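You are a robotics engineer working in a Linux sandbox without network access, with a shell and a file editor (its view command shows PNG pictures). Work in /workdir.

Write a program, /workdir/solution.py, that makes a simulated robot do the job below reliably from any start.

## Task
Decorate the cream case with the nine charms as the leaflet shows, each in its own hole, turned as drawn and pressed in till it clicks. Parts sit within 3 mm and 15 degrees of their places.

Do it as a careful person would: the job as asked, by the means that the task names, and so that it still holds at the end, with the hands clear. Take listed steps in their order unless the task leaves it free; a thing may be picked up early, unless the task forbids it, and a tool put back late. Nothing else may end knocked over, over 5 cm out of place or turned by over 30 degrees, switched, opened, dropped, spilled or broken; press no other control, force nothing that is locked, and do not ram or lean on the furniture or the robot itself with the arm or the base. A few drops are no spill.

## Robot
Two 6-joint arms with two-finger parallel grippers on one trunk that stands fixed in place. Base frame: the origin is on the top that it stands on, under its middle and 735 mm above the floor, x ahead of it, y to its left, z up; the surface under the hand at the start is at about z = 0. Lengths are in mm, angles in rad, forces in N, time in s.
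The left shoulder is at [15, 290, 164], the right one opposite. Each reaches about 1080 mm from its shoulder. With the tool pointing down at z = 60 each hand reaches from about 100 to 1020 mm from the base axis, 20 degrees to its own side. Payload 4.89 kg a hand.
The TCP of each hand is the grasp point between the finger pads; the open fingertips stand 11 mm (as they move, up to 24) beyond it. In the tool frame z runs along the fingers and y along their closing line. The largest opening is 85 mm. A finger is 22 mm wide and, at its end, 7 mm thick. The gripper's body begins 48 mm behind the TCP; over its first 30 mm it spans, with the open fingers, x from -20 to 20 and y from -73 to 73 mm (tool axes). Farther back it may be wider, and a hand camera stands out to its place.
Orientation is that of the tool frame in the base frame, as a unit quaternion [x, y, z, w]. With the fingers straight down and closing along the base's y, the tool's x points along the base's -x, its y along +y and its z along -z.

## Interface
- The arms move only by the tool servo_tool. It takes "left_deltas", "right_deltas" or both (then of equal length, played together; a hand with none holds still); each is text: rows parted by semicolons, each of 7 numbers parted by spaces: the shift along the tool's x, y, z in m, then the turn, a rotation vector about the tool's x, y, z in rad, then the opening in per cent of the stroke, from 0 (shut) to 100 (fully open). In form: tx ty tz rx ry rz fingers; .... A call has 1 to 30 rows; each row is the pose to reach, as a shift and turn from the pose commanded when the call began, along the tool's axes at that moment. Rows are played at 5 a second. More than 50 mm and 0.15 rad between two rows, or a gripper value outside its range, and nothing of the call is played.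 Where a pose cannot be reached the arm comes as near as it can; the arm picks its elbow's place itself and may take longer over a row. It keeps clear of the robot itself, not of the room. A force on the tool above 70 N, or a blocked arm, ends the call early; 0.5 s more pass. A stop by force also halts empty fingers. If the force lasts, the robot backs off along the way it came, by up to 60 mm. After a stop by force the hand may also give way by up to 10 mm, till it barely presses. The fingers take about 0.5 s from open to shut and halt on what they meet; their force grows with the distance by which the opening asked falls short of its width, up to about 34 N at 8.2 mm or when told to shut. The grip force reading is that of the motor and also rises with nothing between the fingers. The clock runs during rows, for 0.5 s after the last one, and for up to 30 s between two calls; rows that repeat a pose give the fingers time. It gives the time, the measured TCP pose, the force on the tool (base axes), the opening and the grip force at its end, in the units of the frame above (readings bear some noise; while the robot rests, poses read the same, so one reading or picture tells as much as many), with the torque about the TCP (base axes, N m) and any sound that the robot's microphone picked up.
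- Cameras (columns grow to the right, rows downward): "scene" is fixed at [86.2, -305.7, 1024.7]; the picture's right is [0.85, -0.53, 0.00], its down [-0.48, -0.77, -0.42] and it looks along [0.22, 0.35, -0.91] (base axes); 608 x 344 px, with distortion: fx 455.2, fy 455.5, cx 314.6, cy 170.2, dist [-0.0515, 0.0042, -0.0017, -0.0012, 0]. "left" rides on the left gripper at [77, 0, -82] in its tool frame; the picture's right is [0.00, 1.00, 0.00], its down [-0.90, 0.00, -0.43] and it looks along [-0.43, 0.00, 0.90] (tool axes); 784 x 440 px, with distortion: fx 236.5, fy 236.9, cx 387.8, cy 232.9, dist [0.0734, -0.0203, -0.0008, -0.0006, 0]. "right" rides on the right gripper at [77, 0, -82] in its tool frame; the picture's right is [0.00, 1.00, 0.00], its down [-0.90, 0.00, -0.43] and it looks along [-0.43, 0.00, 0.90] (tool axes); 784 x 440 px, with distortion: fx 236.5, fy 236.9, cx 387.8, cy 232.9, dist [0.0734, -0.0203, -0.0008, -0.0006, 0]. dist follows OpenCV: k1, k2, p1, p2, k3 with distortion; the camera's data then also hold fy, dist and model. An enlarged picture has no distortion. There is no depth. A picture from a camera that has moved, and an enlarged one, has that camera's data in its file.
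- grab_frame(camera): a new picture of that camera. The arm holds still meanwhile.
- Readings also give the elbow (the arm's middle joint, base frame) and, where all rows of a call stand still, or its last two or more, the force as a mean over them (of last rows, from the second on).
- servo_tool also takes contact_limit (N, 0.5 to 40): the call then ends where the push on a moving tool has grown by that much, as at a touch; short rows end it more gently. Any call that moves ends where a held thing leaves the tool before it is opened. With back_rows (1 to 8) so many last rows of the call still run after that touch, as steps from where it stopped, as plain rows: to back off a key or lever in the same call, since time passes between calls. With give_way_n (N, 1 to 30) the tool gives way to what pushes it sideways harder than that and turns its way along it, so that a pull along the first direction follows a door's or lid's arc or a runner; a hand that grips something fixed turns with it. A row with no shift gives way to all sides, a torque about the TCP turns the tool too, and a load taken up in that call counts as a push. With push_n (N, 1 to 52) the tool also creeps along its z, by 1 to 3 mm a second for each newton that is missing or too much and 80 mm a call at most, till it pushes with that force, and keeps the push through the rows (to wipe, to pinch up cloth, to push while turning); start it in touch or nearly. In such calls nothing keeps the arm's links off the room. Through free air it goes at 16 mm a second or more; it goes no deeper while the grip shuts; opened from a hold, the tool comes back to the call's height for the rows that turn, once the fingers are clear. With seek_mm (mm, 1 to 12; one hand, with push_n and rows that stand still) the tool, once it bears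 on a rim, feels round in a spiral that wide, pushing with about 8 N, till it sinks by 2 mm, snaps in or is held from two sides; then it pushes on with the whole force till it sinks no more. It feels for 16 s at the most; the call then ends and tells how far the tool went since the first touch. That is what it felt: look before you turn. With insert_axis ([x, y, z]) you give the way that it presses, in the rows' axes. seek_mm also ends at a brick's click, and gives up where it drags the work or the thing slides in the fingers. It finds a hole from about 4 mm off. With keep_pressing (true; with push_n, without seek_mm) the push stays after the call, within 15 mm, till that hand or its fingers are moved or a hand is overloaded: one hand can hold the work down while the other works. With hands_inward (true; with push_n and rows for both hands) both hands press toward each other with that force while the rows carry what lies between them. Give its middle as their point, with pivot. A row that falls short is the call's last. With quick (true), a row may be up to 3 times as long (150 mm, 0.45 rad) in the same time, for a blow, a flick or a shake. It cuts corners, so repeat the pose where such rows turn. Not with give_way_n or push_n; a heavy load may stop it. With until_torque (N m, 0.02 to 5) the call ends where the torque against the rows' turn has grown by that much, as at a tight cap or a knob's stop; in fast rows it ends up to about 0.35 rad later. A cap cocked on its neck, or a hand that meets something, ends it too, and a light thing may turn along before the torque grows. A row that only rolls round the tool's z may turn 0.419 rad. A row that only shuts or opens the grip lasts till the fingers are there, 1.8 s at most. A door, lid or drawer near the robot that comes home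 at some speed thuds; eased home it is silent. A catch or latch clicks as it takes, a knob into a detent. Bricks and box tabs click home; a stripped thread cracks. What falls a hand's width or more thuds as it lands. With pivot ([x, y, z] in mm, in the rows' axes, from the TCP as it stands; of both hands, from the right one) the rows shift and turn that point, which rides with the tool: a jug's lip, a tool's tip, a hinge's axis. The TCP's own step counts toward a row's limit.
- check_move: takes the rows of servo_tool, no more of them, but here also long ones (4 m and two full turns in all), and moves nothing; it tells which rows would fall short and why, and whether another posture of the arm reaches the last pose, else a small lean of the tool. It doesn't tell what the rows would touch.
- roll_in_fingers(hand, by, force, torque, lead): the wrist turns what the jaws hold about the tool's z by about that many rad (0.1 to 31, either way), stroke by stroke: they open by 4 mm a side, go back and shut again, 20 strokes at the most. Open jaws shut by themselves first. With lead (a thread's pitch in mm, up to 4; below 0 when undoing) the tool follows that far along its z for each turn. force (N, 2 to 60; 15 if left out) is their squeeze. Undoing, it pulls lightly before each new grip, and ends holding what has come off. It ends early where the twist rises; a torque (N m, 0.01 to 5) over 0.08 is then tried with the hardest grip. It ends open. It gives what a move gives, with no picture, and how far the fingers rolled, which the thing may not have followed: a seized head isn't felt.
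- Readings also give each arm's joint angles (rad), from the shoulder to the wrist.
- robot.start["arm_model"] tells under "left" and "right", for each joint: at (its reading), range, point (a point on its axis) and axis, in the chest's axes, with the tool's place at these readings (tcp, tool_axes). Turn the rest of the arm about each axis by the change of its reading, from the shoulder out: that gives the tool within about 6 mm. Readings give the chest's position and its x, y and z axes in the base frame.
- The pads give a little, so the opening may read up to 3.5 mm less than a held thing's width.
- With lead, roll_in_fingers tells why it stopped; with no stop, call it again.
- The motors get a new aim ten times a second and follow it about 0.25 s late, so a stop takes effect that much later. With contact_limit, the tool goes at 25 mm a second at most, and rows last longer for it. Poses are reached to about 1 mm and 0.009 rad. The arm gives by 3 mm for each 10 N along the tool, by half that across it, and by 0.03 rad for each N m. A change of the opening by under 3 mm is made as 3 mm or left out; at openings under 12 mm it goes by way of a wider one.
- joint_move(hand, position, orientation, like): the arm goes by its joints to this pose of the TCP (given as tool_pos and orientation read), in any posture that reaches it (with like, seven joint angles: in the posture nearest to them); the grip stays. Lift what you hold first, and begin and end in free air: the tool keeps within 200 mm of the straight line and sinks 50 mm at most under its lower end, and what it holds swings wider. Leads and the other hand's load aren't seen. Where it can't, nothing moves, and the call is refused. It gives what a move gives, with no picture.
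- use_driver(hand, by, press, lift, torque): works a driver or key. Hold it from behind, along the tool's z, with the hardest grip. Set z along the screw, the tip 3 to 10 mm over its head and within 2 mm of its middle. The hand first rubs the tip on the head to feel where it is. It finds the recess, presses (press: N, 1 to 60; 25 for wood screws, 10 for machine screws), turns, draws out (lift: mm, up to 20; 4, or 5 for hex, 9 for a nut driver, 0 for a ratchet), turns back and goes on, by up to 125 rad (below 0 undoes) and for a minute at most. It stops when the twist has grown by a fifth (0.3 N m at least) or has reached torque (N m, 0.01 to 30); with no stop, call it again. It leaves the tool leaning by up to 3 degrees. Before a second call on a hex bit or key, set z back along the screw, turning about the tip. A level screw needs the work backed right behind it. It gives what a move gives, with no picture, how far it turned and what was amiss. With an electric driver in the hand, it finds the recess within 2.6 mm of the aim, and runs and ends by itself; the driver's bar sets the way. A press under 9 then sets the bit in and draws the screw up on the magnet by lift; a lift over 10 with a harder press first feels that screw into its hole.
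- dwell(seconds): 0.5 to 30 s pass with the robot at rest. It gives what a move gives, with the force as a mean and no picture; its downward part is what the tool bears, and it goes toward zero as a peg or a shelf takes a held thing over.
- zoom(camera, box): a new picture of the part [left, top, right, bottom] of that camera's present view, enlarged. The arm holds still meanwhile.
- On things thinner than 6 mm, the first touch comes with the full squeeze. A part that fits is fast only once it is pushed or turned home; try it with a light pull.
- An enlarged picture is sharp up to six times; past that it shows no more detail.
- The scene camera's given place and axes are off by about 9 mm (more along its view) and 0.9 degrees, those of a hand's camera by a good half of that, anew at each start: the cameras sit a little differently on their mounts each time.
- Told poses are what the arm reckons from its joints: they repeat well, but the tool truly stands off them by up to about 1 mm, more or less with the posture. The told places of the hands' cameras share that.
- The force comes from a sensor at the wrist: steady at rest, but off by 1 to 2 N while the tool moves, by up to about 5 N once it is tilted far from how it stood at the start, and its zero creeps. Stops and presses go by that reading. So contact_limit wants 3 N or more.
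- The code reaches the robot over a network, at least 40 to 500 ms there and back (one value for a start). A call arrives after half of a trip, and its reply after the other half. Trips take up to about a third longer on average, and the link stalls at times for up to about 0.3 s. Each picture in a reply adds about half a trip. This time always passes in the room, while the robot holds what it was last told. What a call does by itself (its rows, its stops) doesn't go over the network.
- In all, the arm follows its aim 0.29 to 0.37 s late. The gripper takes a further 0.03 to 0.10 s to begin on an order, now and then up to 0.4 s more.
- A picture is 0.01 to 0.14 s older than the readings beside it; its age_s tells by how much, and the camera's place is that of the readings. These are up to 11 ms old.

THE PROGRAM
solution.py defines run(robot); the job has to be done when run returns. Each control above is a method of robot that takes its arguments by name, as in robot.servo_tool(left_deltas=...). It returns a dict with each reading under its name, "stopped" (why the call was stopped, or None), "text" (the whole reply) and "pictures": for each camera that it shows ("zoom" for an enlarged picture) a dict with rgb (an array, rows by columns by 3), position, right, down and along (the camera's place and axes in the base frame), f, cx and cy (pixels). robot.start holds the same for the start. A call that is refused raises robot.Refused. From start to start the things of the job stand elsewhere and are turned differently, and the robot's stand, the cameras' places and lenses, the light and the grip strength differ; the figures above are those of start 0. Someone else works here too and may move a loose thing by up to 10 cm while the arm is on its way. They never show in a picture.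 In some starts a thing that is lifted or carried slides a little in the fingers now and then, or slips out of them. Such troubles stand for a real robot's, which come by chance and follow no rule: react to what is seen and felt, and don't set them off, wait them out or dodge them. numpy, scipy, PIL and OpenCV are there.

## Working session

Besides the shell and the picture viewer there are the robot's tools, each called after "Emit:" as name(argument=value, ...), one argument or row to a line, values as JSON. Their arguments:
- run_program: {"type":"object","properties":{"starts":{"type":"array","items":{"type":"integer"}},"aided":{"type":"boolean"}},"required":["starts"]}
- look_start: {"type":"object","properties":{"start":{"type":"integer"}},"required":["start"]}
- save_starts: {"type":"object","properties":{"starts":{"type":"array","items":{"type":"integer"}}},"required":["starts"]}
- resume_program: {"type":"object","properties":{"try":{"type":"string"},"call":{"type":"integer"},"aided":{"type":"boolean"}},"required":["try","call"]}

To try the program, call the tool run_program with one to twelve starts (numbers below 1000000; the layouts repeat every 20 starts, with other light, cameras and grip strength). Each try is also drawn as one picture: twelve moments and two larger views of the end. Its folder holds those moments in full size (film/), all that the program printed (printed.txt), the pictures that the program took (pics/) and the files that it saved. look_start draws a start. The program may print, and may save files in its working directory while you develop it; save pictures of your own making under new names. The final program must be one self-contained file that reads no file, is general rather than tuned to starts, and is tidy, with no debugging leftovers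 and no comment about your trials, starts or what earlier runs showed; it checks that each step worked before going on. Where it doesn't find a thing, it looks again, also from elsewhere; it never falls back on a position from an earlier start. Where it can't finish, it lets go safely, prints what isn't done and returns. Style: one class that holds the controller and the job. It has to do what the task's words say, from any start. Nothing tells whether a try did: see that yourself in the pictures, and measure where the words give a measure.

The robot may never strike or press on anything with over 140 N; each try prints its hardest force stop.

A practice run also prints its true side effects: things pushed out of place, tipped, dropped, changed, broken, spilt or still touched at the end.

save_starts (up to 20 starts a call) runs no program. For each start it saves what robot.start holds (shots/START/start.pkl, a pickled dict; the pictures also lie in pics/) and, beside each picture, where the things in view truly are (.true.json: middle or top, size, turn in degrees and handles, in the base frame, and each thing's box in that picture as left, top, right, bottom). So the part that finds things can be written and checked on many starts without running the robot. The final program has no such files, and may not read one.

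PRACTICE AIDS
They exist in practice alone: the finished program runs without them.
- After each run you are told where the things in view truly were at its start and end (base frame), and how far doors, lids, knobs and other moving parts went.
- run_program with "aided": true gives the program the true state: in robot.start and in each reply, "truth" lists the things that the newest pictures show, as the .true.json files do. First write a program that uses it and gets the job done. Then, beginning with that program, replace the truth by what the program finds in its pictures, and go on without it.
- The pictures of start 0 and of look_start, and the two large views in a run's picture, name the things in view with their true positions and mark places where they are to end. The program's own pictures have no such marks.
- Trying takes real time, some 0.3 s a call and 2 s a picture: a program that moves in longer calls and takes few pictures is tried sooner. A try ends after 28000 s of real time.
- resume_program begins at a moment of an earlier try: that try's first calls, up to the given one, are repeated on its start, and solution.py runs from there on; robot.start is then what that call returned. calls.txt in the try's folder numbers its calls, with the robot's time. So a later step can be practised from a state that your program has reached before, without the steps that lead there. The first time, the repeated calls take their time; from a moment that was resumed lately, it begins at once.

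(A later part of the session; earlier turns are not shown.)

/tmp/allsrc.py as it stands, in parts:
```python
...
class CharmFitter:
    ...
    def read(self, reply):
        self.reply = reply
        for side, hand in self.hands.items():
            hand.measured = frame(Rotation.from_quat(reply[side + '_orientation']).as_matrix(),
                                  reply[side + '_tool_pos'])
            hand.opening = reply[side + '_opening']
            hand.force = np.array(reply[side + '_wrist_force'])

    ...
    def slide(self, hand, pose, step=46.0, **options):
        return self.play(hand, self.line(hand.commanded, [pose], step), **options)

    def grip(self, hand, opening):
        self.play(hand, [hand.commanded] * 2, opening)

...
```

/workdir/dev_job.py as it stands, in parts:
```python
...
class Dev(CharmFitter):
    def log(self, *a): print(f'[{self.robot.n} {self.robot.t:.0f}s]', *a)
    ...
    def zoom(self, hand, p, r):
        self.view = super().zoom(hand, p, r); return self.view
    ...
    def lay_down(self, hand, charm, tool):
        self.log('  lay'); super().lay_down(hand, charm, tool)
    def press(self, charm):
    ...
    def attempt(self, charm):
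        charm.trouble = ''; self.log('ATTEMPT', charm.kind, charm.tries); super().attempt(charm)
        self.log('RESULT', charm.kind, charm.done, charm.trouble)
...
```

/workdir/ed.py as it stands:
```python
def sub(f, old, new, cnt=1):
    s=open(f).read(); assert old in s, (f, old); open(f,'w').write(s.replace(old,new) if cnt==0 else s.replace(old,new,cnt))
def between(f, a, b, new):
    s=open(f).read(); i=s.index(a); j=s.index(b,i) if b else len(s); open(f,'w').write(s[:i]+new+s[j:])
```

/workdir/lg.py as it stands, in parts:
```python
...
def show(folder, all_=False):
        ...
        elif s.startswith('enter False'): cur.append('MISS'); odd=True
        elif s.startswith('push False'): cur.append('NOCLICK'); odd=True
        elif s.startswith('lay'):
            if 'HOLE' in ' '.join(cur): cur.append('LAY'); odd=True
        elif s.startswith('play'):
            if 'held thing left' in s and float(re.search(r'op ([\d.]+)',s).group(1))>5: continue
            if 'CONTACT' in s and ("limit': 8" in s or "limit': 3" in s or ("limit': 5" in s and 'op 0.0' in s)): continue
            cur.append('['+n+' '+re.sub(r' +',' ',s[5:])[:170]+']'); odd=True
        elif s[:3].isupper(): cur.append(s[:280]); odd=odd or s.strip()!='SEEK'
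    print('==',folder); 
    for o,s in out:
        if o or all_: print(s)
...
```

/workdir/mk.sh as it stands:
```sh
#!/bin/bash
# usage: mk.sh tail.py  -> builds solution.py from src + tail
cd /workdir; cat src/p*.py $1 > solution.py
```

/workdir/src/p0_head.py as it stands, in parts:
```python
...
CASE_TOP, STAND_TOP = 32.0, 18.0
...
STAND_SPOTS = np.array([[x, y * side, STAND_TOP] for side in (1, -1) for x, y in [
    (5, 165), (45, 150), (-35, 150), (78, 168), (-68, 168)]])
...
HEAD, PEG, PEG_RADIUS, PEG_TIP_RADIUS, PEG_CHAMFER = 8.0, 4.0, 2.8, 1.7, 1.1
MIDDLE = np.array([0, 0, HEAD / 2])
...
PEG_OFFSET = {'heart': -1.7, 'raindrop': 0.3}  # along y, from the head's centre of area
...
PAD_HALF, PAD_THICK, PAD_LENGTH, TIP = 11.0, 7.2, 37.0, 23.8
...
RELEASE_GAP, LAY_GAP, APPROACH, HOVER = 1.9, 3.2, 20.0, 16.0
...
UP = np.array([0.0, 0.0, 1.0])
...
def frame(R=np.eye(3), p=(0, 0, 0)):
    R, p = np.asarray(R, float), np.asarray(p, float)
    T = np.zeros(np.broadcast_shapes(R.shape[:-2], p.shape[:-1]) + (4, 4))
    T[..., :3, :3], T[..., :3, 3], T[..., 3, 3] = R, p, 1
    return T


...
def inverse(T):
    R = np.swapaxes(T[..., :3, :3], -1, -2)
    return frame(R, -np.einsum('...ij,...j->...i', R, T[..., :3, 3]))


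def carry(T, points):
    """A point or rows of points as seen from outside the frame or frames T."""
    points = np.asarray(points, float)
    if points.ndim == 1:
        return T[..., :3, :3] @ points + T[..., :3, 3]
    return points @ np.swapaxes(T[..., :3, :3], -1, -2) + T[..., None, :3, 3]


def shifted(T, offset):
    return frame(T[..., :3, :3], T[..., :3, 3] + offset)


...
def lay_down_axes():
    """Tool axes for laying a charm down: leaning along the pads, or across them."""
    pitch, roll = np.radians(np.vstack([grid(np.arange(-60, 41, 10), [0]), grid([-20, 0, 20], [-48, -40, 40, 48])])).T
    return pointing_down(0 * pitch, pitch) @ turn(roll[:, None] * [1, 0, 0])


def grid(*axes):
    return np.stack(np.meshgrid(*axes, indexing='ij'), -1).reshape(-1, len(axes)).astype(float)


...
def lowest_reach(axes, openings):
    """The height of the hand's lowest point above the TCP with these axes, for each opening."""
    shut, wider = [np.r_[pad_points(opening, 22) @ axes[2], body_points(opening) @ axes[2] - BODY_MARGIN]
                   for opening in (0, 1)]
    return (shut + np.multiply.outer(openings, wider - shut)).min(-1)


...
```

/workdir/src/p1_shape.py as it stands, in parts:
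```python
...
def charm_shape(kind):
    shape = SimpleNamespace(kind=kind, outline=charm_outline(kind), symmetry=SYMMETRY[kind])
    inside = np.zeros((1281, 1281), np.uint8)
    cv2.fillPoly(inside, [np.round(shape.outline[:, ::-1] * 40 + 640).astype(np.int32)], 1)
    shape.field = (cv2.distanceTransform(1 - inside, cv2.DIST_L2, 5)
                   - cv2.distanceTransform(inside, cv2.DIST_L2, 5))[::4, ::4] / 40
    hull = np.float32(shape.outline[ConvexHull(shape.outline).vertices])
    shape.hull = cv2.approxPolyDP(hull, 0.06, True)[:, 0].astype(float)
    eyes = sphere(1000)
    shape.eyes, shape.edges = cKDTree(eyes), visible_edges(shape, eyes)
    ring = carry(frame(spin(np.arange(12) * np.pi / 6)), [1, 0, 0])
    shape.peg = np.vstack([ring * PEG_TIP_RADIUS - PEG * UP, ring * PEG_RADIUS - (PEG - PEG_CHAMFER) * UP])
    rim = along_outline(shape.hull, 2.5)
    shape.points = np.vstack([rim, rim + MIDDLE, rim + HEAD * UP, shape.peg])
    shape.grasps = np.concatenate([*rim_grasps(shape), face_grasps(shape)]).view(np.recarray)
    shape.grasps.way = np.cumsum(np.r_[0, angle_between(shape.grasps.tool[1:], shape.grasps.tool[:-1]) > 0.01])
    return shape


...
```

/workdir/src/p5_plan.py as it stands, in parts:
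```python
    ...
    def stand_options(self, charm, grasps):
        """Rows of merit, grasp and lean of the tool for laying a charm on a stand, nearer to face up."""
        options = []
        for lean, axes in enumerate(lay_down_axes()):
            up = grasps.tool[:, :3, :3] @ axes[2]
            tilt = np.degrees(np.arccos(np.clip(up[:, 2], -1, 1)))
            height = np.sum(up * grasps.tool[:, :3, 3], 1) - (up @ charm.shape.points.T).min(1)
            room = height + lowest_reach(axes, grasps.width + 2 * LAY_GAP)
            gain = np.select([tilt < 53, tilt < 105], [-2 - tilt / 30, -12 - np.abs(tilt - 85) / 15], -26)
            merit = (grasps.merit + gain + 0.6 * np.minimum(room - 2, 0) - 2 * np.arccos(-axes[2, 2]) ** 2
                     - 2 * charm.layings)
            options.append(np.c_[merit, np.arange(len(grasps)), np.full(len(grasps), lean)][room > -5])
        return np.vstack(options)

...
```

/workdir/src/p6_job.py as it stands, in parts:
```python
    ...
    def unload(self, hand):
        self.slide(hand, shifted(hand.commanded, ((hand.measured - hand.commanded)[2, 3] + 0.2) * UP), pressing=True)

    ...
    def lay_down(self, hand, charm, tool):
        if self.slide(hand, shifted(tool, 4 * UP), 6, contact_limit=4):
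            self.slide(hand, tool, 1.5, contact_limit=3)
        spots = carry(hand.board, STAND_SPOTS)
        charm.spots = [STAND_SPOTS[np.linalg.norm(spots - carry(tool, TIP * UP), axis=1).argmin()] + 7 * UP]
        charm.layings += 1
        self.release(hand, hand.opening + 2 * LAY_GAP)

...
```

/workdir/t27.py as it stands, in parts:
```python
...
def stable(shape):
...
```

```bash
cd /workdir; cat > e.py <<'E'
from ed import *
sub('src/p6_job.py',"""            self.slide(hand, tool, 1.5, contact_limit=3)
        spots =""","""            self.slide(hand, shifted(tool, -2.5 * UP), 1.5, contact_limit=3)
        self.unload(hand)
        spots =""")
sub('dev_job.py',"""        self.log('  lay'); super().lay_down(hand, charm, tool)""","""        self.log('  lay'); self.laying = tool; super().lay_down(hand, charm, tool); self.laying = None
    def release(self, hand, opening):
        if getattr(self, 'laying', None) is not None: self.log('  DOWN', round((hand.measured - self.laying)[2, 3], 1), hand.force)
        super().release(hand, opening)""")
sub('lg.py',"odd=odd or s.strip()!='SEEK'","odd=odd or (s.strip()!='SEEK' and not s.startswith('DOWN'))")
E
PYTHONPATH=. python e.py; ./mk.sh dev_job.py; python -c "import solution"
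```

```text
(no output)
```

Emit:
run_program(
  starts=[32,35],
  aided=true,
)

```text
start 32: the program ran to its end; ended at 991 s after 703 calls; force stops 0; side effects: none; picture: runs/026_start32/film.png
truly, at the start (base frame, mm): red heart charm middle [359.0, -40.0, 12.0], turned -153.0 degrees; pink flower charm middle [188.0, -118.0, 14.0], turned 100.0 degrees; green clover charm middle [309.0, 353.0, 6.0], turned -96.0 degrees; blue raindrop charm middle [367.0, -167.0, 12.0], turned -24.0 degrees; orange sun charm middle [120.0, 227.0, 6.0], turned 46.0 degrees; teal hexagon charm middle [183.0, 208.0, 14.0], turned -171.0 degrees; charm case leaflet middle [569.0, -2.0, 133.0], turned -83.0 degrees; cream charm case middle [290.0, 55.0, 25.0], turned -90.0 degrees; steel case form middle [290.0, 55.0, 17.0], turned -90.0 degrees; charm stand middle [295.0, 212.0, 12.0], turned -90.0 degrees; charm case board middle [290.0, 55.0, 3.0], turned -90.0 degrees; charm stand middle [295.0, -103.0, 12.0], turned -90.0 degrees
truly, at the end (base frame, mm): red heart charm middle [323.0, 77.0, 34.0], turned -89.0 degrees; yellow star charm middle [324.0, 33.0, 34.0], turned -91.0 degrees; pink flower charm middle [304.0, 55.0, 34.0], turned -150.0 degrees; green clover charm middle [285.0, 77.0, 34.0], turned -89.0 degrees; blue raindrop charm middle [286.0, 33.0, 34.0], turned -89.0 degrees; purple diamond charm middle [266.0, 55.0, 34.0], turned -90.0 degrees; black arrow charm middle [248.0, 77.0, 34.0], turned -89.0 degrees; orange sun charm middle [247.0, 33.0, 34.0], turned -91.0 degrees; teal hexagon charm middle [230.0, 55.0, 34.0], turned 150.0 degrees; charm stand middle [295.0, -103.0, 12.0], turned -90.0 degrees; charm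 stand middle [295.0, 213.0, 12.0], turned -90.0 degrees

start 35: the program ran to its end; ended at 740 s after 484 calls; force stops 0; side effects: none; picture: runs/026_start35/film.png
truly, at the start (base frame, mm): red heart charm middle [424.0, -214.0, 11.0], turned -20.0 degrees; yellow star charm middle [208.0, 147.0, 12.0], turned -38.0 degrees; pink flower charm middle [212.0, -153.0, 12.0], turned -72.0 degrees; green clover charm middle [226.0, 205.0, 12.0], turned 142.0 degrees; blue raindrop charm middle [337.0, -233.0, 12.0], turned -177.0 degrees; purple diamond charm middle [372.0, 245.0, 12.0], turned -15.0 degrees; black arrow charm middle [426.0, -91.0, 14.0], turned 0.0 degrees; orange sun charm middle [220.0, 27.0, 12.0], turned 59.0 degrees; teal hexagon charm middle [291.0, 237.0, 12.0], turned 74.0 degrees; charm case leaflet middle [612.0, -71.0, 133.0], turned -87.0 degrees; charm stand middle [345.0, 163.0, 12.0], turned -90.0 degrees; cream charm case middle [340.0, 5.0, 25.0], turned -90.0 degrees; steel case form middle [340.0, 5.0, 17.0], turned -90.0 degrees; charm case board middle [340.0, 5.0, 3.0], turned -90.0 degrees; charm stand middle [345.0, -152.0, 12.0], turned -90.0 degrees
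truly, at the end (base frame, mm): red heart charm middle [373.0, 27.0, 34.0], turned -92.0 degrees; yellow star charm middle [374.0, -18.0, 34.0], turned -160.0 degrees; pink flower charm middle [354.0, 5.0, 34.0], turned -148.0 degrees; green clover charm middle [335.0, 27.0, 34.0], turned 89.0 degrees; blue raindrop charm middle [336.0, -17.0, 34.0], turned -91.0 degrees; purple diamond charm middle [316.0, 5.0, 34.0], turned 91.0 degrees; black arrow charm middle [298.0, 27.0, 34.0], turned -89.0 degrees; orange sun charm middle [297.0, -17.0, 34.0], turned 179.0 degrees; teal hexagon charm middle [280.0, 5.0, 34.0], turned 30.0 degrees; charm stand middle [345.0, -152.0, 12.0], turned -90.0 degrees; charm stand middle [345.0, 163.0, 12.0], turned -90.0 degrees
```

```bash
cd /workdir; python lg.py -a runs/026_* | cut -c1-250
```

```text
== runs/026_start32
96 flower 0: t50 r HOLE w18.1 g2.0 l50 s0 r2.1 => True
134 star 0: t23 l HOLE w17.4 g1.4 l17 s10 r2.3 => True
176 heart 0: t8 r HOLE w16.7 g-0.6 l8 s0 r2.3 => False the fingers did not close on it as they should
198 heart 1: t25 r HOLE w15.6 g1.8 l22 s10 r1.0 => True
235 diamond 0: t91 l st50 w8.0 g3.8 l24 s90 r4.3 DOWN 1.1 [ 0.6 -0.5  2.4] => False
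264 diamond 1: t89 l st50 w8.0 g3.8 l22 s90 r6.3 DOWN 0.4 [-0.7  2.   0.4] => False
291 diamond 2: t99 l st50 w8.0 g3.7 l14 s90 r7.0 DOWN -0.3 [-0.2  1.1  1.7] => False
317 diamond 3: t39 l HOLE w12.0 g2.2 l13 s30 r1.8 => True
354 raindrop 0: t1 r HOLE w14.5 g4.7 l10 s10 r1.5 => True
393 clover 0: t179 l st100 w18.4 g1.1 l61 s120 r1.1 DOWN 0.4 [ 0.3  0.8 -0.1] => False
422 clover 1: t91 l st50 w8.0 g4.8 l15 s90 r9.0 DOWN 1.0 [-0.8  1.6  0.9] => False
452 clover 2: t31 l HOLE w15.6 g4.7 l31 s0 r3.4 => True
490 hexagon 0: t90 l st50 w17.6 g3.0 l10 s100 r5.1 DOWN 2.3 [-1.3  0.6  1.7] => False
519 hexagon 1: t32 l HOLE w17.6 g2.8 l12 s20 r1.8 => True
557 sun 0: t180 l st100 w18.0 g2.1 l60 s120 r1.9 DOWN -0.2 [-0.1  0.4  0.1] => False
585 sun 1: t90 l st50 w8.0 g4.8 l3 s90 r9.0 DOWN 0.6 [-0.4 -1.   2.8] => False
612 sun 2: t25 l HOLE w17.4 g2.7 l5 s20 r5.7 => True
651 arrow 0: t2 r HOLE w15.7 g2.8 l20 s20 r5.6 => True
690 review 0: => True
All nine charms are pressed in.
END he1 st-1 fl0 cl1 ra1 di0 ar1 su-1 he0 done 9 tries 18 cpu 66
== runs/026_start35
90 flower 0: t1 r HOLE w16.3 g5.0 l1 s0 r6.4 => True
127 star 0: t0 l HOLE w17.4 g5.0 l0 s0 r6.4 => True
167 heart 0: t89 r st50 w8.0 g4.1 l19 s90 r0.5 gap1.5 DOWN 1.1 [-1.4  1.   0.7] => False
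195 heart 1: t43 r HOLE w16.7 g0.6 l43 s0 r2.0 => True
234 diamond 0: t1 l HOLE w12.0 g5.0 l1 s0 r6.2 => True
276 raindrop 0: t1 r HOLE w14.5 g3.8 l1 s0 r7.6 => True
315 clover 0: t0 l HOLE w15.6 g4.7 l0 s0 r3.9 => True
355 hexagon 0: t1 l HOLE w15.3 g5.0 l1 s0 r5.8 => True
392 sun 0: t0 l HOLE w17.4 g4.8 l0 s0 r6.4 => True
431 arrow 0: t38 r HOLE w15.9 g3.1 l38 s0 r3.3 SEEK => True
471 review 0: => True
All nine charms are pressed in.
END he-2 st2 fl2 cl-1 ra-1 di1 ar1 su-1 he0 done 9 tries 10 cpu 49
```

```bash
cd /workdir; cat > dev_lay_tail.py <<'E'

class Lay(Dev):
    def look(self, hand, tag):
        p = carry(hand.measured, [0, 0, TIP + 2]); v = self.zoom(hand, p, 30)
        t = [t for n, t in self.robot.T.items() if n.endswith('diamond charm')][0]
        self.log('  LOOK', tag, t['centre'], t.get('tilt'), t['yaw'], 'tcp', hand.measured[:3, 3].round(1), 'op', hand.opening, hand.force)
    def lay_down(self, hand, charm, tool):
        self.log('  TOOL', tool.round(2).tolist(), 'stand top', carry(hand.board, [0, 0, STAND_TOP])[2])
        self.look(hand, 'above')
        if self.slide(hand, shifted(tool, 4 * UP), 6, contact_limit=4):
            self.slide(hand, shifted(tool, -2.5 * UP), 1.5, contact_limit=3)
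        self.look(hand, 'touch')
        self.unload(hand)
        self.look(hand, 'unload')
        spots = carry(hand.board, STAND_SPOTS)
        charm.spots = [STAND_SPOTS[np.linalg.norm(spots - carry(tool, TIP * UP), axis=1).argmin()] + 7 * UP]
        charm.layings += 1
        self.grip(hand, hand.opening + 2 * LAY_GAP)
        self.look(hand, 'open')
        self.slide(hand, hand.commanded @ frame(p=-APPROACH * UP), 7)
        self.look(hand, 'back')
    def decorate(self):
        c = self.charms['diamond']
        while c.tries < 3 and not c.done: self.attempt(c)
    def review(self): pass
Dev = Lay
E
cat dev_job.py dev_lay_tail.py > dev_tmp.py; ./mk.sh dev_tmp.py
```

```text
(no output)
```

Emit:
run_program(
  starts=[12],
  aided=true,
)

```text
start 12: the program ran to its end; ended at 203 s after 187 calls; force stops 0; side effects: none; picture: runs/027_start12/film.png
truly, at the start (base frame, mm): red heart charm middle [359.0, -40.0, 12.0], turned -153.0 degrees; pink flower charm middle [188.0, -117.0, 14.0], turned 100.0 degrees; green clover charm middle [309.0, 353.0, 6.0], turned -96.0 degrees; blue raindrop charm middle [367.0, -167.0, 12.0], turned -24.0 degrees; black arrow charm middle [244.0, -176.0, 12.0], turned -30.0 degrees; orange sun charm middle [120.0, 227.0, 6.0], turned 46.0 degrees; charm case leaflet middle [569.0, -2.0, 133.0], turned -83.0 degrees; charm stand middle [295.0, -102.0, 12.0], turned -90.0 degrees; cream charm case middle [290.0, 55.0, 25.0], turned -90.0 degrees; steel case form middle [290.0, 55.0, 17.0], turned -90.0 degrees; charm case board middle [290.0, 55.0, 3.0], turned -90.0 degrees
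truly, at the end (base frame, mm): red heart charm middle [359.0, -40.0, 12.0], turned -153.0 degrees; yellow star charm middle [149.0, 150.0, 6.0], turned 101.0 degrees; pink flower charm middle [188.0, -117.0, 14.0], turned 100.0 degrees; green clover charm middle [309.0, 353.0, 6.0], turned -96.0 degrees; blue raindrop charm middle [367.0, -167.0, 12.0], turned -24.0 degrees; purple diamond charm middle [331.0, 207.0, 24.0], turned -131.0 degrees; black arrow charm middle [244.0, -176.0, 12.0], turned -30.0 degrees; orange sun charm middle [120.0, 227.0, 6.0], turned 46.0 degrees; teal hexagon charm middle [183.0, 208.0, 14.0], turned -171.0 degrees; charm stand middle [295.0, -102.0, 12.0], turned -90.0 degrees; charm stand middle [295.0, 213.0, 12.0], turned -90.0 degrees
```

```bash
cd /workdir; grep -E "LOOK|TOOL|play|examine|approach" runs/027_start12/log.txt | cut -c1-230; ls runs/027_start12/pics | tail -32 | tr '\n' ' '
```

```text
[101 106s]  examine diamond [-156.  212.    7.] True tilt 90 err [-0.1  0.1  0.8] tilt 0.2 yaw -0.0
[104 112s]  approach left st50 gap 2.4 w 8.0 grip 3.8 lean 25 slant 90 room 4.9
[113 123s]   TOOL [[-0.5, -0.66, -0.56, 309.54], [-0.87, 0.38, 0.32, 211.66], [0.0, 0.64, -0.77, 48.84], [0.0, 0.0, 0.0, 1.0]] stand top 17.776736351404654
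[114 123s]   LOOK above [295.0, 220.0, 42.0] 46 -141.0 tcp [309.8 211.7  65. ] op 8.2 [-1.8  0.6  1.6]
[116 126s]    play False {'contact_limit': 3} to go [-0.2 -0.1 -2.5] F [-1.6  0.1  1.9] op 8.2  row 5 (left hand): CONTACT
[117 126s]   LOOK touch [294.0, 221.0, 26.0] 46 -141.0 tcp [309.7 211.8  48.8] op 8.2 [-1.6  0.1  1.9]
[119 128s]   LOOK unload [294.0, 221.0, 26.0] 46 -141.0 tcp [309.7 211.8  48.8] op 8.2 [-1.8  0.3  2. ]
[121 129s]   LOOK open [289.0, 219.0, 24.0] 90 -93.0 tcp [309.7 211.8  48.8] op 15.3 [-1.6 -0.1  1.4]
[123 131s]   LOOK back [289.0, 219.0, 24.0] 90 -93.0 tcp [320.9 205.5  64.4] op 15.3 [-1.8  0.3  1.1]
[132 140s]  examine diamond [  5. 165.  25.] True tilt 91 err [-0.2  0.4  0.1] tilt 0.8 yaw 1.7
[135 147s]  approach left st50 gap 2.4 w 8.0 grip 3.8 lean 22 slant 90 room 6.2
[144 158s]   TOOL [[-0.5, -0.66, -0.56, 309.54], [-0.87, 0.38, 0.32, 211.66], [0.0, 0.64, -0.77, 48.84], [0.0, 0.0, 0.0, 1.0]] stand top 17.776736351404654
[145 158s]   LOOK above [295.0, 220.0, 42.0] 52 -141.0 tcp [309.1 211.4  64.6] op 8.2 [-1.6 -0.1  1.7]
[147 161s]    play False {'contact_limit': 3} to go [ 0.5  0.1 -2.4] F [-1.8 -0.1  1.6] op 8.2  row 5 (left hand): CONTACT
[148 161s]   LOOK touch [295.0, 220.0, 26.0] 51 -142.0 tcp [309.  211.6  48.7] op 8.2 [-1.8 -0.1  1.6]
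[150 162s]   LOOK unload [295.0, 220.0, 26.0] 51 -142.0 tcp [309.  211.6  48.8] op 8.2 [-1.7 -0.1  1.6]
[152 164s]   LOOK open [290.0, 219.0, 24.0] 90 -96.0 tcp [309.  211.6  48.7] op 13.9 [-1.9  0.   1.3]
[154 166s]   LOOK back [290.0, 219.0, 24.0] 90 -96.0 tcp [320.1 205.2  64.4] op 13.9 [-1.7  0.3  1.2]
[163 174s]  examine diamond [  5. 165.  25.] True tilt 93 err [0.4 0.6 0.6] tilt 3.1 yaw 5.0
[166 180s]  approach left st50 gap 2.4 w 8.0 grip 3.8 lean 23 slant 90 room 5.9
[175 192s]   TOOL [[-0.87, -0.38, -0.32, 343.37], [-0.5, 0.66, 0.56, 190.47], [0.0, 0.64, -0.77, 48.84], [0.0, 0.0, 0.0, 1.0]] stand top 17.776736351404654
[176 192s]   LOOK above [335.0, 205.0, 42.0] 50 -172.0 tcp [343.3 190.7  64.9] op 8.2 [-2.9 -0.4  1.6]
[178 195s]    play False {'contact_limit': 3} to go [-0.5  0.3 -2.8] F [-2.1 -0.4  2.2] op 8.2  row 5 (left hand): CONTACT
[179 195s]   LOOK touch [335.0, 205.0, 26.0] 49 -172.0 tcp [343.9 190.2  49.1] op 8.2 [-2.1 -0.4  2.2]
[181 196s]   LOOK unload [335.0, 205.0, 26.0] 49 -172.0 tcp [343.8 190.3  49.2] op 8.2 [-2.5 -0.3  1.8]
[183 198s]   LOOK open [331.0, 207.0, 24.0] 90 -131.0 tcp [343.8 190.3  49.1] op 15.3 [-2.5 -0.2  1.5]
[185 199s]   LOOK back [331.0, 207.0, 24.0] 90 -131.0 tcp [349.9 179.4  64.7] op 15.3 [-2.7  0.   1.3]
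154_zoom.json 154_zoom.png 160_zoom.json 160_zoom.png 169_zoom.json 169_zoom.png 172_zoom.json 172_zoom.png 174_zoom.json 174_zoom.png 176_zoom.json 176_zoom.png 178_zoom.json 178_zoom.png 182_zoom.json 182_zoom.png 185_zoom.json 185_zoom.png 188_zoom.json 188_zoom.png 194_zoom.json 194_zoom.png 203_zoom.json 203_zoom.png 206_zoom.json 206_zoom.png 208_zoom.json 208_zoom.png 210_zoom.json 210_zoom.png 212_zoom.json 212_zoom.png 
```

```bash
cd /workdir; python - <<'E'
import cv2,numpy as np,glob
fs=sorted(glob.glob('runs/027_start12/pics/*zoom.png'))
sel=fs[-15:-10]+fs[-5:]
print(sel)
im=[cv2.resize(cv2.imread(f),(520,292)) for f in fs[-24:]]
for i,(a,f) in enumerate(zip(im,fs[-24:])): cv2.putText(a,f[-12:-9],(5,20),0,0.7,(0,0,255),2)
pick=[im[-4],im[-3],im[-2],im[-1]]
cv2.imwrite('v/lay.png',np.vstack([np.hstack(pick[:2]),np.hstack(pick[2:])]))
E
```

```text
['runs/027_start12/pics/160_zoom.png', 'runs/027_start12/pics/169_zoom.png', 'runs/027_start12/pics/172_zoom.png', 'runs/027_start12/pics/174_zoom.png', 'runs/027_start12/pics/176_zoom.png', 'runs/027_start12/pics/203_zoom.png', 'runs/027_start12/pics/206_zoom.png', 'runs/027_start12/pics/208_zoom.png', 'runs/027_start12/pics/210_zoom.png', 'runs/027_start12/pics/212_zoom.png']
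```

View /workdir/v/lay.png

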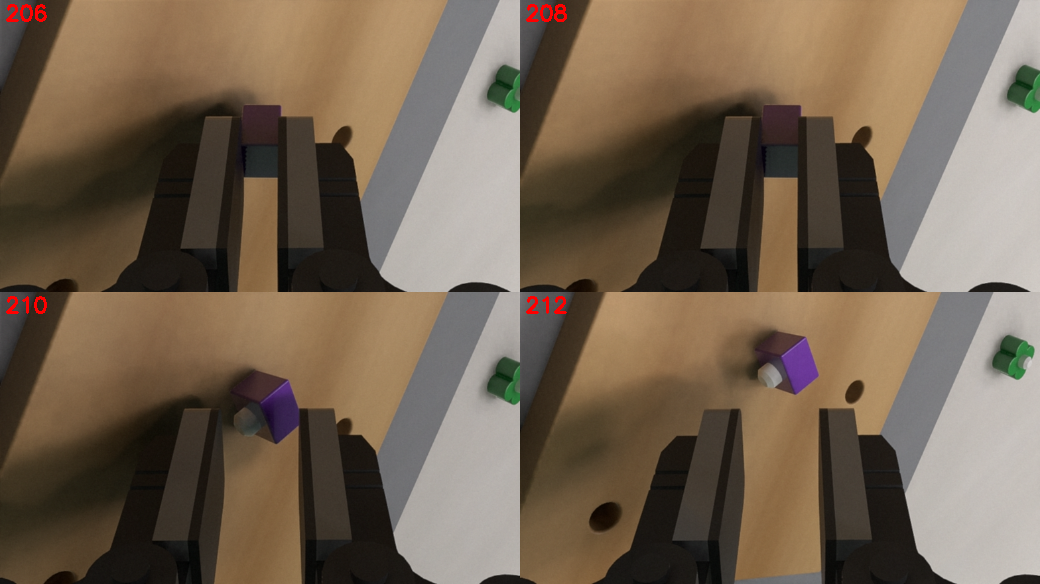

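```bash
cd /workdir; cat t27.py; cat > e.py <<'E'
from ed import *
sub('src/p5_plan.py',"""            height = np.sum(up * grasps.tool[:, :3, 3], 1) - (up @ charm.shape.points.T).min(1)
            room = height + lowest_reach(axes, grasps.width + 2 * LAY_GAP)
            gain = np.select([tilt < 53, tilt < 105], [-2 - tilt / 30, -12 - np.abs(tilt - 85) / 15], -26)
""","""            ground = (up @ charm.shape.points.T).min(1)
            room = np.sum(up * grasps.tool[:, :3, 3], 1) - ground + lowest_reach(axes, grasps.width + 2 * LAY_GAP)
            tumble = np.maximum(up @ charm.shape.centre - ground + np.maximum(-1 - room, 0) - charm.shape.brink, 0)
            gain = np.select([tilt < 53, tilt < 105],
                             [-2 - tilt / 30 - 4 * np.tanh(tumble / 2), -12 - np.abs(tilt - 85) / 15], -26)
""")
sub('src/p1_shape.py',"""    shape.points = np.vstack([rim, rim + MIDDLE, rim + HEAD * UP, shape.peg])
""","""    shape.points = np.vstack([rim, rim + MIDDLE, rim + HEAD * UP, shape.peg])
    shape.centre = np.array([0, -PEG_OFFSET.get(kind, 0), 0.45 * HEAD])
    shape.brink = np.linalg.norm(rim - shape.centre, axis=1).min()  # the centre's height where it tips onto its side
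""")
E
PYTHONPATH=. python e.py; ./mk.sh dev_job.py
```

```text
from dv import *
globals().update(load_src())
from multiprocessing import Pool
CAL=pickle.load(open('cal.pkl','rb')); c=fake_fitter(0); c.leaflet=pickle.load(open('runs/'+FULL[0]+'/shots.pkl','rb'))[3]
for s,h in c.hands.items(): h.mount,h.board=CAL[0][s]
def stable(shape):
    rim=np.c_[shape.hull,np.zeros(len(shape.hull))]; P=np.vstack([rim,rim+HEAD*UP,shape.peg]); H=ConvexHull(P)
    com=np.array([0,-PEG_OFFSET.get(shape.kind,0)*0.94,3.65]); out=[]
    ups=sphere(600)
    for _ in range(400):
        low=P[(ups@P.T).argmin(1)]-com
        ups=unit(ups+0.002*(low-ups*np.sum(low*ups,1,keepdims=True)))
    for u in ups:
        tw=spin(np.arange(shape.symmetry)*2*np.pi/shape.symmetry)@u; tw=np.vstack([tw,tw*[-1,1,1]])
        for o in out:
            if (tw@o[0]).max()>np.cos(0.2): o[1]+=1; break
        else: out.append([u,1])
    return [o for o in out if o[1]>3]
def job(k):
    ch=c.charms[k]; ch.hole=HOLE[k]; out=[]; h=c.hands['right']
    for k2 in ORDER:
        o=c.charms[k2]; o.hole=HOLE[k2]; o.pose=inverse(h.board)@c.seats(h,o)[0] if ORDER.index(k2)<ORDER.index(k) else None
    for u,n in stable(ch.shape):
        res=[]
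        for yaw in (0,2,4):
            R=spin(yaw)@facing(u).T; ch.pose=frame(R,[5,-165,18-(ch.shape.points@R.T)[:,2].min()])
            g=c.pickings(h,ch,2.4,0.8); p=next(c.placings(h,ch,g,0.8),None) if len(g) else None
            if p is None: res.append('NONE'); continue
            gr,tool,final=p; base=ch.shape.grasps.merit[np.abs(ch.shape.grasps.tool-gr.tool).sum((1,2)).argmin()]
            t2=np.degrees(np.arccos((tool@inverse(gr.tool))[2,2].clip(-1,1))); pick=ch.pose@gr.tool
            res.append(f'{"HOLE" if final else "st%.0f"%t2} w{gr.width:.0f} g{base:.1f} r{c.clearance(h,ch,(h.board@pick)[None],np.array([gr.width]),2.4)[0]:.1f} ty{np.degrees(np.arcsin(abs(pick[2,1]))):.0f}')
        out.append(f'{k} tilt {np.degrees(np.arccos(u[2])):.0f} dir {np.degrees(np.arctan2(abs(u[0]),u[1])):.0f} p {n/6:.0f}%: '+' | '.join(res))
    return out
if __name__=='__main__':
    with Pool(2) as p: print(*sum(p.map(job,ORDER),[]),sep='\n')
```

```bash
cd /workdir; export OMP_NUM_THREADS=1 OPENBLAS_NUM_THREADS=1; python - <<'E'
s=open('t27.py').read()
s=s.replace("""            res.append(f'{"HOLE" if final""","""            up=(tool@inverse(gr.tool))[2,:3]; gd=(ch.shape.points@up).min(); room=up@gr.tool[:3,3]-gd+lowest_reach(tool[:3,:3],gr.width+2*LAY_GAP); ex='' if final or t2>60 else f'ex{up@ch.shape.centre-gd-ch.shape.brink:.1f} rm{room:.1f} '
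            res.append(ex+f'{"HOLE" if final""").replace("for u,n in stable(ch.shape):","for u,n in stable(ch.shape):\n        if not -0.3<u[2]<0.3: continue")
open('t43.py','w').write(s)
E
time python t43.py
```

```text
flower tilt 90 dir 90 p 43%: ex-0.4 rm1.9 st50 w8 g4.8 r9.0 ty0 | ex-0.4 rm1.9 st50 w8 g4.8 r9.0 ty0 | ex-0.4 rm1.9 st50 w8 g4.8 r9.0 ty0
star tilt 90 dir 72 p 44%: ex-0.8 rm3.3 st40 w18 g2.9 r5.0 ty2 | ex-0.8 rm3.3 st40 w18 g2.9 r5.0 ty2 | ex-0.8 rm3.3 st40 w18 g2.9 r5.0 ty2
heart tilt 90 dir 48 p 28%: ex0.5 rm0.9 st50 w8 g4.8 r9.0 ty0 | ex0.5 rm0.9 st50 w8 g4.8 r9.0 ty0 | ex0.5 rm0.9 st50 w8 g4.8 r9.0 ty0
heart tilt 90 dir 180 p 18%: ex-0.1 rm2.6 st50 w18 g2.6 r2.8 ty0 | ex-0.1 rm2.6 st50 w18 g2.6 r2.8 ty0 | ex-0.1 rm2.6 st50 w18 g2.6 r2.8 ty0
heart tilt 90 dir 109 p 1%: ex0.3 rm1.9 st20 w17 g3.2 r4.6 ty1 | ex0.3 rm1.9 st20 w17 g3.2 r4.6 ty1 | ex0.6 rm2.7 st30 w17 g3.2 r5.3 ty1
diamond tilt 90 dir 54 p 51%: ex0.8 rm1.1 st50 w8 g3.7 r8.8 ty0 | ex0.8 rm1.1 st50 w8 g3.7 r8.8 ty0 | ex0.8 rm1.1 st50 w8 g3.7 r8.8 ty0
raindrop tilt 90 dir 116 p 35%: ex-0.2 rm0.6 st50 w8 g4.4 r9.0 ty0 | ex-0.2 rm0.6 st50 w8 g4.4 r9.0 ty0 | ex-0.2 rm0.6 st50 w8 g4.4 r9.0 ty0
raindrop tilt 90 dir 5 p 6%: ex0.3 rm2.9 st40 w14 g4.4 r2.3 ty5 | ex0.3 rm2.9 st40 w14 g4.4 r2.3 ty5 | ex0.3 rm2.9 st40 w14 g4.4 r2.3 ty5
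raindrop tilt 90 dir 47 p 4%: ex0.9 rm2.0 st50 w8 g4.6 r6.4 ty0 | ex0.9 rm2.0 st50 w8 g4.6 r6.4 ty0 | ex0.9 rm2.0 st50 w8 g4.6 r6.4 ty0
raindrop tilt 90 dir 27 p 2%: ex0.9 rm2.0 st50 w8 g4.6 r9.0 ty0 | ex0.9 rm2.0 st50 w8 g4.6 r9.0 ty0 | ex0.9 rm2.0 st50 w8 g4.6 r9.0 ty0
clover tilt 90 dir 0 p 42%: ex-0.4 rm1.6 st50 w8 g4.8 r9.0 ty0 | ex-0.4 rm1.6 st50 w8 g4.8 r9.0 ty0 | ex-0.4 rm1.6 st50 w8 g4.8 r9.0 ty0
hexagon tilt 90 dir 30 p 45%: ex-0.3 rm1.5 st50 w8 g4.7 r9.0 ty0 | ex-0.3 rm1.5 st50 w8 g4.7 r9.0 ty0 | ex-0.3 rm1.5 st50 w8 g4.7 r9.0 ty0
sun tilt 90 dir 15 p 41%: ex-0.4 rm2.1 st50 w17 g4.5 r3.5 ty0 | ex-0.4 rm2.1 st50 w17 g4.5 r3.5 ty0 | ex-1.7 rm2.8 st20 w17 g4.7 r2.7 ty0
arrow tilt 90 dir 135 p 22%: ex-0.2 rm3.3 st40 w16 g4.8 r3.7 ty5 | ex-0.2 rm3.3 st40 w16 g4.8 r3.7 ty5 | ex-0.2 rm3.3 st40 w16 g4.8 r3.7 ty5
arrow tilt 90 dir 63 p 16%: ex0.7 rm1.7 st50 w8 g3.7 r9.0 ty0 | ex0.0 rm3.2 st20 w18 g2.1 r3.3 ty7 | ex0.0 rm3.2 st20 w18 g2.1 r2.1 ty7
arrow tilt 90 dir 0 p 7%: ex-0.3 rm2.0 st30 w18 g3.2 r2.6 ty0 | ex-0.3 rm2.0 st30 w18 g3.2 r2.6 ty0 | ex-0.3 rm2.0 st30 w18 g3.2 r2.6 ty0
real	0m9.839s
user	0m12.031s
sys	0m0.381s
```

```bash
cd /workdir; export OMP_NUM_THREADS=1 OPENBLAS_NUM_THREADS=1; cat > e.py <<'E'
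from ed import *
sub('src/p0_head.py',"""    pitch, roll = np.radians(np.vstack([grid(np.arange(-60, 41, 10), [0]), grid([-20, 0, 20], [-48, -40, 40, 48])])).T
""","""    along, across = grid(np.arange(-60, 41, 10), [0]), grid(np.arange(-20, 21, 10), [-45, -40, 40, 45])
    pitch, roll = np.radians(np.vstack([along, across])).T
""")
E
PYTHONPATH=. python e.py; ./mk.sh dev_job.py; time python t43.py | cut -c1-90
cat > dev_lay_tail.py <<'E'

class Lay(Dev):
    def hole_options(self, *a): return np.zeros((0, 3))
    def stand_options(self, charm, grasps):
        o = super().stand_options(charm, grasps)
        if charm.pose is not None and charm.pose[2, 2] > 0.5:
            up = np.einsum('ni,ni->n', grasps.tool[o[:, 1].astype(int), 2, :3], lay_down_axes()[o[:, 2].astype(int), 2])
            o = o[np.abs(up) < 0.2]
        return o
    def lay_down(self, hand, charm, tool):
        super().lay_down(hand, charm, tool); charm.layings = 0
    def attempt(self, charm):
        super().attempt(charm); charm.tries = 0
    def decorate(self):
        if getattr(self, 'once', 0): return
        self.once = 1
        for _ in range(10): self.attempt(self.charms['diamond'])
        for _ in range(7): self.attempt(self.charms['raindrop'])
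        for _ in range(5): self.attempt(self.charms['heart'])
    def review(self): pass
Dev = Lay
E
cat dev_job.py dev_lay_tail.py > dev_tmp.py; ./mk.sh dev_tmp.py
```

```text
flower tilt 90 dir 90 p 43%: ex-0.4 rm1.9 st50 w8 g4.8 r9.0 ty0 | ex-0.4 rm1.9 st50 w8 g4.
star tilt 90 dir 72 p 44%: ex-0.8 rm3.3 st40 w18 g2.9 r5.0 ty2 | ex-0.8 rm3.3 st40 w18 g2.
heart tilt 90 dir 48 p 28%: ex0.5 rm0.9 st50 w8 g4.8 r9.0 ty0 | ex0.5 rm0.9 st50 w8 g4.8 r
heart tilt 90 dir 180 p 18%: ex-0.1 rm2.6 st50 w18 g2.6 r2.8 ty0 | ex-0.1 rm2.6 st50 w18 g
heart tilt 90 dir 109 p 1%: ex0.3 rm1.9 st20 w17 g3.2 r4.6 ty1 | ex0.3 rm1.9 st20 w17 g3.2
diamond tilt 90 dir 54 p 51%: ex0.2 rm-0.8 st51 w8 g3.7 r8.8 ty0 | ex0.2 rm-0.8 st51 w8 g3
raindrop tilt 90 dir 116 p 35%: ex-0.2 rm0.6 st50 w8 g4.4 r9.0 ty0 | ex-0.2 rm0.6 st50 w8 
raindrop tilt 90 dir 5 p 6%: ex0.3 rm2.9 st40 w14 g4.4 r2.3 ty5 | ex0.3 rm2.9 st40 w14 g4.
raindrop tilt 90 dir 47 p 4%: ex0.9 rm2.0 st50 w8 g4.6 r6.4 ty0 | ex0.9 rm2.0 st50 w8 g4.6
raindrop tilt 90 dir 27 p 2%: ex0.9 rm2.0 st50 w8 g4.6 r9.0 ty0 | ex0.9 rm2.0 st50 w8 g4.6
clover tilt 90 dir 0 p 42%: ex-0.4 rm1.6 st50 w8 g4.8 r9.0 ty0 | ex-0.4 rm1.6 st50 w8 g4.8
hexagon tilt 90 dir 30 p 45%: ex-0.3 rm1.5 st50 w8 g4.7 r9.0 ty0 | ex-0.3 rm1.5 st50 w8 g4
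sun tilt 90 dir 15 p 41%: ex-0.4 rm2.1 st50 w17 g4.5 r3.5 ty0 | ex-0.4 rm2.1 st50 w17 g4.5
arrow tilt 90 dir 135 p 22%: ex-0.2 rm3.3 st40 w16 g4.8 r3.7 ty5 | ex-0.2 rm3.3 st40 w16 g
arrow tilt 90 dir 63 p 16%: ex0.7 rm1.7 st50 w8 g3.7 r9.0 ty0 | ex0.0 rm3.2 st20 w18 g2.1 
arrow tilt 90 dir 0 p 7%: ex-0.3 rm2.0 st30 w18 g3.2 r2.6 ty0 | ex-0.3 rm2.0 st30 w18 g3.2
real	0m9.131s
user	0m11.955s
sys	0m0.285s
```

Emit:
run_program(
  starts=[12],
  aided=true,
)

```text
start 12: the program ran to its end; ended at 862 s after 688 calls; force stops 0; side effects: none; picture: runs/028_start12/film.png
truly, at the start (base frame, mm): red heart charm middle [359.0, -40.0, 12.0], turned -153.0 degrees; pink flower charm middle [188.0, -117.0, 14.0], turned 100.0 degrees; green clover charm middle [309.0, 353.0, 6.0], turned -96.0 degrees; blue raindrop charm middle [367.0, -167.0, 12.0], turned -24.0 degrees; black arrow charm middle [244.0, -176.0, 12.0], turned -30.0 degrees; orange sun charm middle [120.0, 227.0, 6.0], turned 46.0 degrees; charm case leaflet middle [569.0, -2.0, 133.0], turned -83.0 degrees; charm stand middle [295.0, -102.0, 12.0], turned -90.0 degrees; cream charm case middle [290.0, 55.0, 25.0], turned -90.0 degrees; steel case form middle [290.0, 55.0, 17.0], turned -90.0 degrees; charm case board middle [290.0, 55.0, 3.0], turned -90.0 degrees
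truly, at the end (base frame, mm): red heart charm middle [294.0, -110.0, 26.0], turned 121.0 degrees; yellow star charm middle [149.0, 150.0, 6.0], turned 101.0 degrees; pink flower charm middle [187.0, -117.0, 14.0], turned 102.0 degrees; green clover charm middle [309.0, 353.0, 6.0], turned -96.0 degrees; blue raindrop charm middle [367.0, -110.0, 24.0], turned 90.0 degrees; purple diamond charm middle [295.0, 220.0, 24.0], turned 62.0 degrees; black arrow charm middle [244.0, -176.0, 12.0], turned -30.0 degrees; orange sun charm middle [120.0, 227.0, 6.0], turned 46.0 degrees; teal hexagon charm middle [183.0, 208.0, 14.0], turned -171.0 degrees; charm stand middle [295.0, 213.0, 12.0], turned -90.0 degrees; charm stand middle [295.0, -102.0, 12.0], turned -90.0 degrees; charm case leaflet middle [569.0, -2.0, 133.0], turned -83.0 degrees
```

```bash
cd /workdir; python lg.py -a runs/028_* | cut -c1-150
```

```text
== runs/028_start12
90 diamond 0: t91 l st53 w8.0 g3.6 l25 s90 r6.1 DOWN -0.7 [-2.6 -0.1  1.6] => False
118 diamond 0: t40 l st80 w12.0 g4.6 l9 s40 r2.4 DOWN 0.7 [-2.6 -0.5  2.1] => False
145 diamond 0: t92 l st51 w8.0 g3.7 l8 s90 r9.0 DOWN -2.3 [-1.2  0.5  2.8] => False
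171 diamond 0: t41 l st80 w12.0 g4.6 l11 s40 r2.2 DOWN 0.3 [-1.6  0.3  1.9] => False
198 diamond 0: t90 l st51 w8.0 g3.7 l8 s90 r9.0 DOWN -1.9 [-2.4  0.1  3.2] => False
226 diamond 0: t40 l st80 w12.0 g4.6 l9 s40 r2.1 DOWN 0.2 [-2.7 -0.8  2.1] => False
254 diamond 0: t91 l st51 w8.0 g3.7 l8 s90 r9.0 DOWN -1.9 [-2.5 -0.2  1.9] => False
282 diamond 0: t40 l st80 w12.0 g4.6 l9 s40 r2.7 DOWN 0.3 [-2.8 -0.6  2.4] => False
310 diamond 0: t92 l st51 w8.0 g3.7 l8 s90 r9.0 DOWN -1.9 [-1.2  0.9  1.2] => False
336 diamond 0: t41 l st80 w12.0 g4.6 l11 s40 r2.2 DOWN 0.6 [-1.7  0.6  2.1] => False
363 raindrop 0: t1 r st80 w14.5 g1.5 l30 s30 r2.2 DOWN -0.2 [-0.8  1.5 -0.8] => False
392 raindrop 0: t91 r st50 w8.0 g4.4 l2 s90 r9.0 DOWN -1.1 [1.7 1.7 1.7] => False
418 raindrop 0: t37 r st80 w18.6 g1.6 l12 s30 r2.0 DOWN 0.4 [-0.4  1.6 -0.9] => False
446 raindrop 0: t90 r st50 w8.0 g4.4 l1 s90 r9.0 DOWN -1.0 [1.7 1.6 1.4] => False
472 raindrop 0: t37 r st80 w18.6 g1.6 l12 s30 r1.9 DOWN 1.2 [-0.4  1.  -0.9] => False
500 raindrop 0: t90 r st50 w8.0 g4.4 l8 s90 r9.0 DOWN -0.6 [1.7 1.7 1.6] => False
526 raindrop 0: t37 r st80 w18.6 g1.6 l12 s30 r1.8 DOWN 0.5 [-1.   1.  -0.8] => False
554 heart 0: t14 r st80 w17.3 g0.8 l51 s60 r0.8 DOWN -1.1 [-0.8 -0.2 -0.1] => False
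581 heart 0: t89 r st50 w17.9 g2.6 l1 s90 r2.9 DOWN 0.2 [1.  0.7 1.6] => False
608 heart 0: t30 r st80 w17.9 g3.0 l50 s80 r1.9 DOWN 0.4 [-0.3  0.1  0.6] => False
634 heart 0: t90 r st50 w17.9 g3.0 l0 s90 r2.1 DOWN 0.5 [0.9 0.7 1.5] => False
660 heart 0: t30 r st80 w17.9 g2.6 l50 s80 r2.3 DOWN 0.7 [-0.1  0.   0.5] => False
Not pressed in: heart, star, flower, clover, raindrop, diamond, arrow, sun, hexagon.
END he-149Z26.0 st-25Z6.0 fl12Z14.0 cl-6Z6.0 ra-180Z24.0 di-28Z24.0 ar60Z12.0 su-14Z6.0 he-21Z14.0 done 0 tries 0 cpu 56
```

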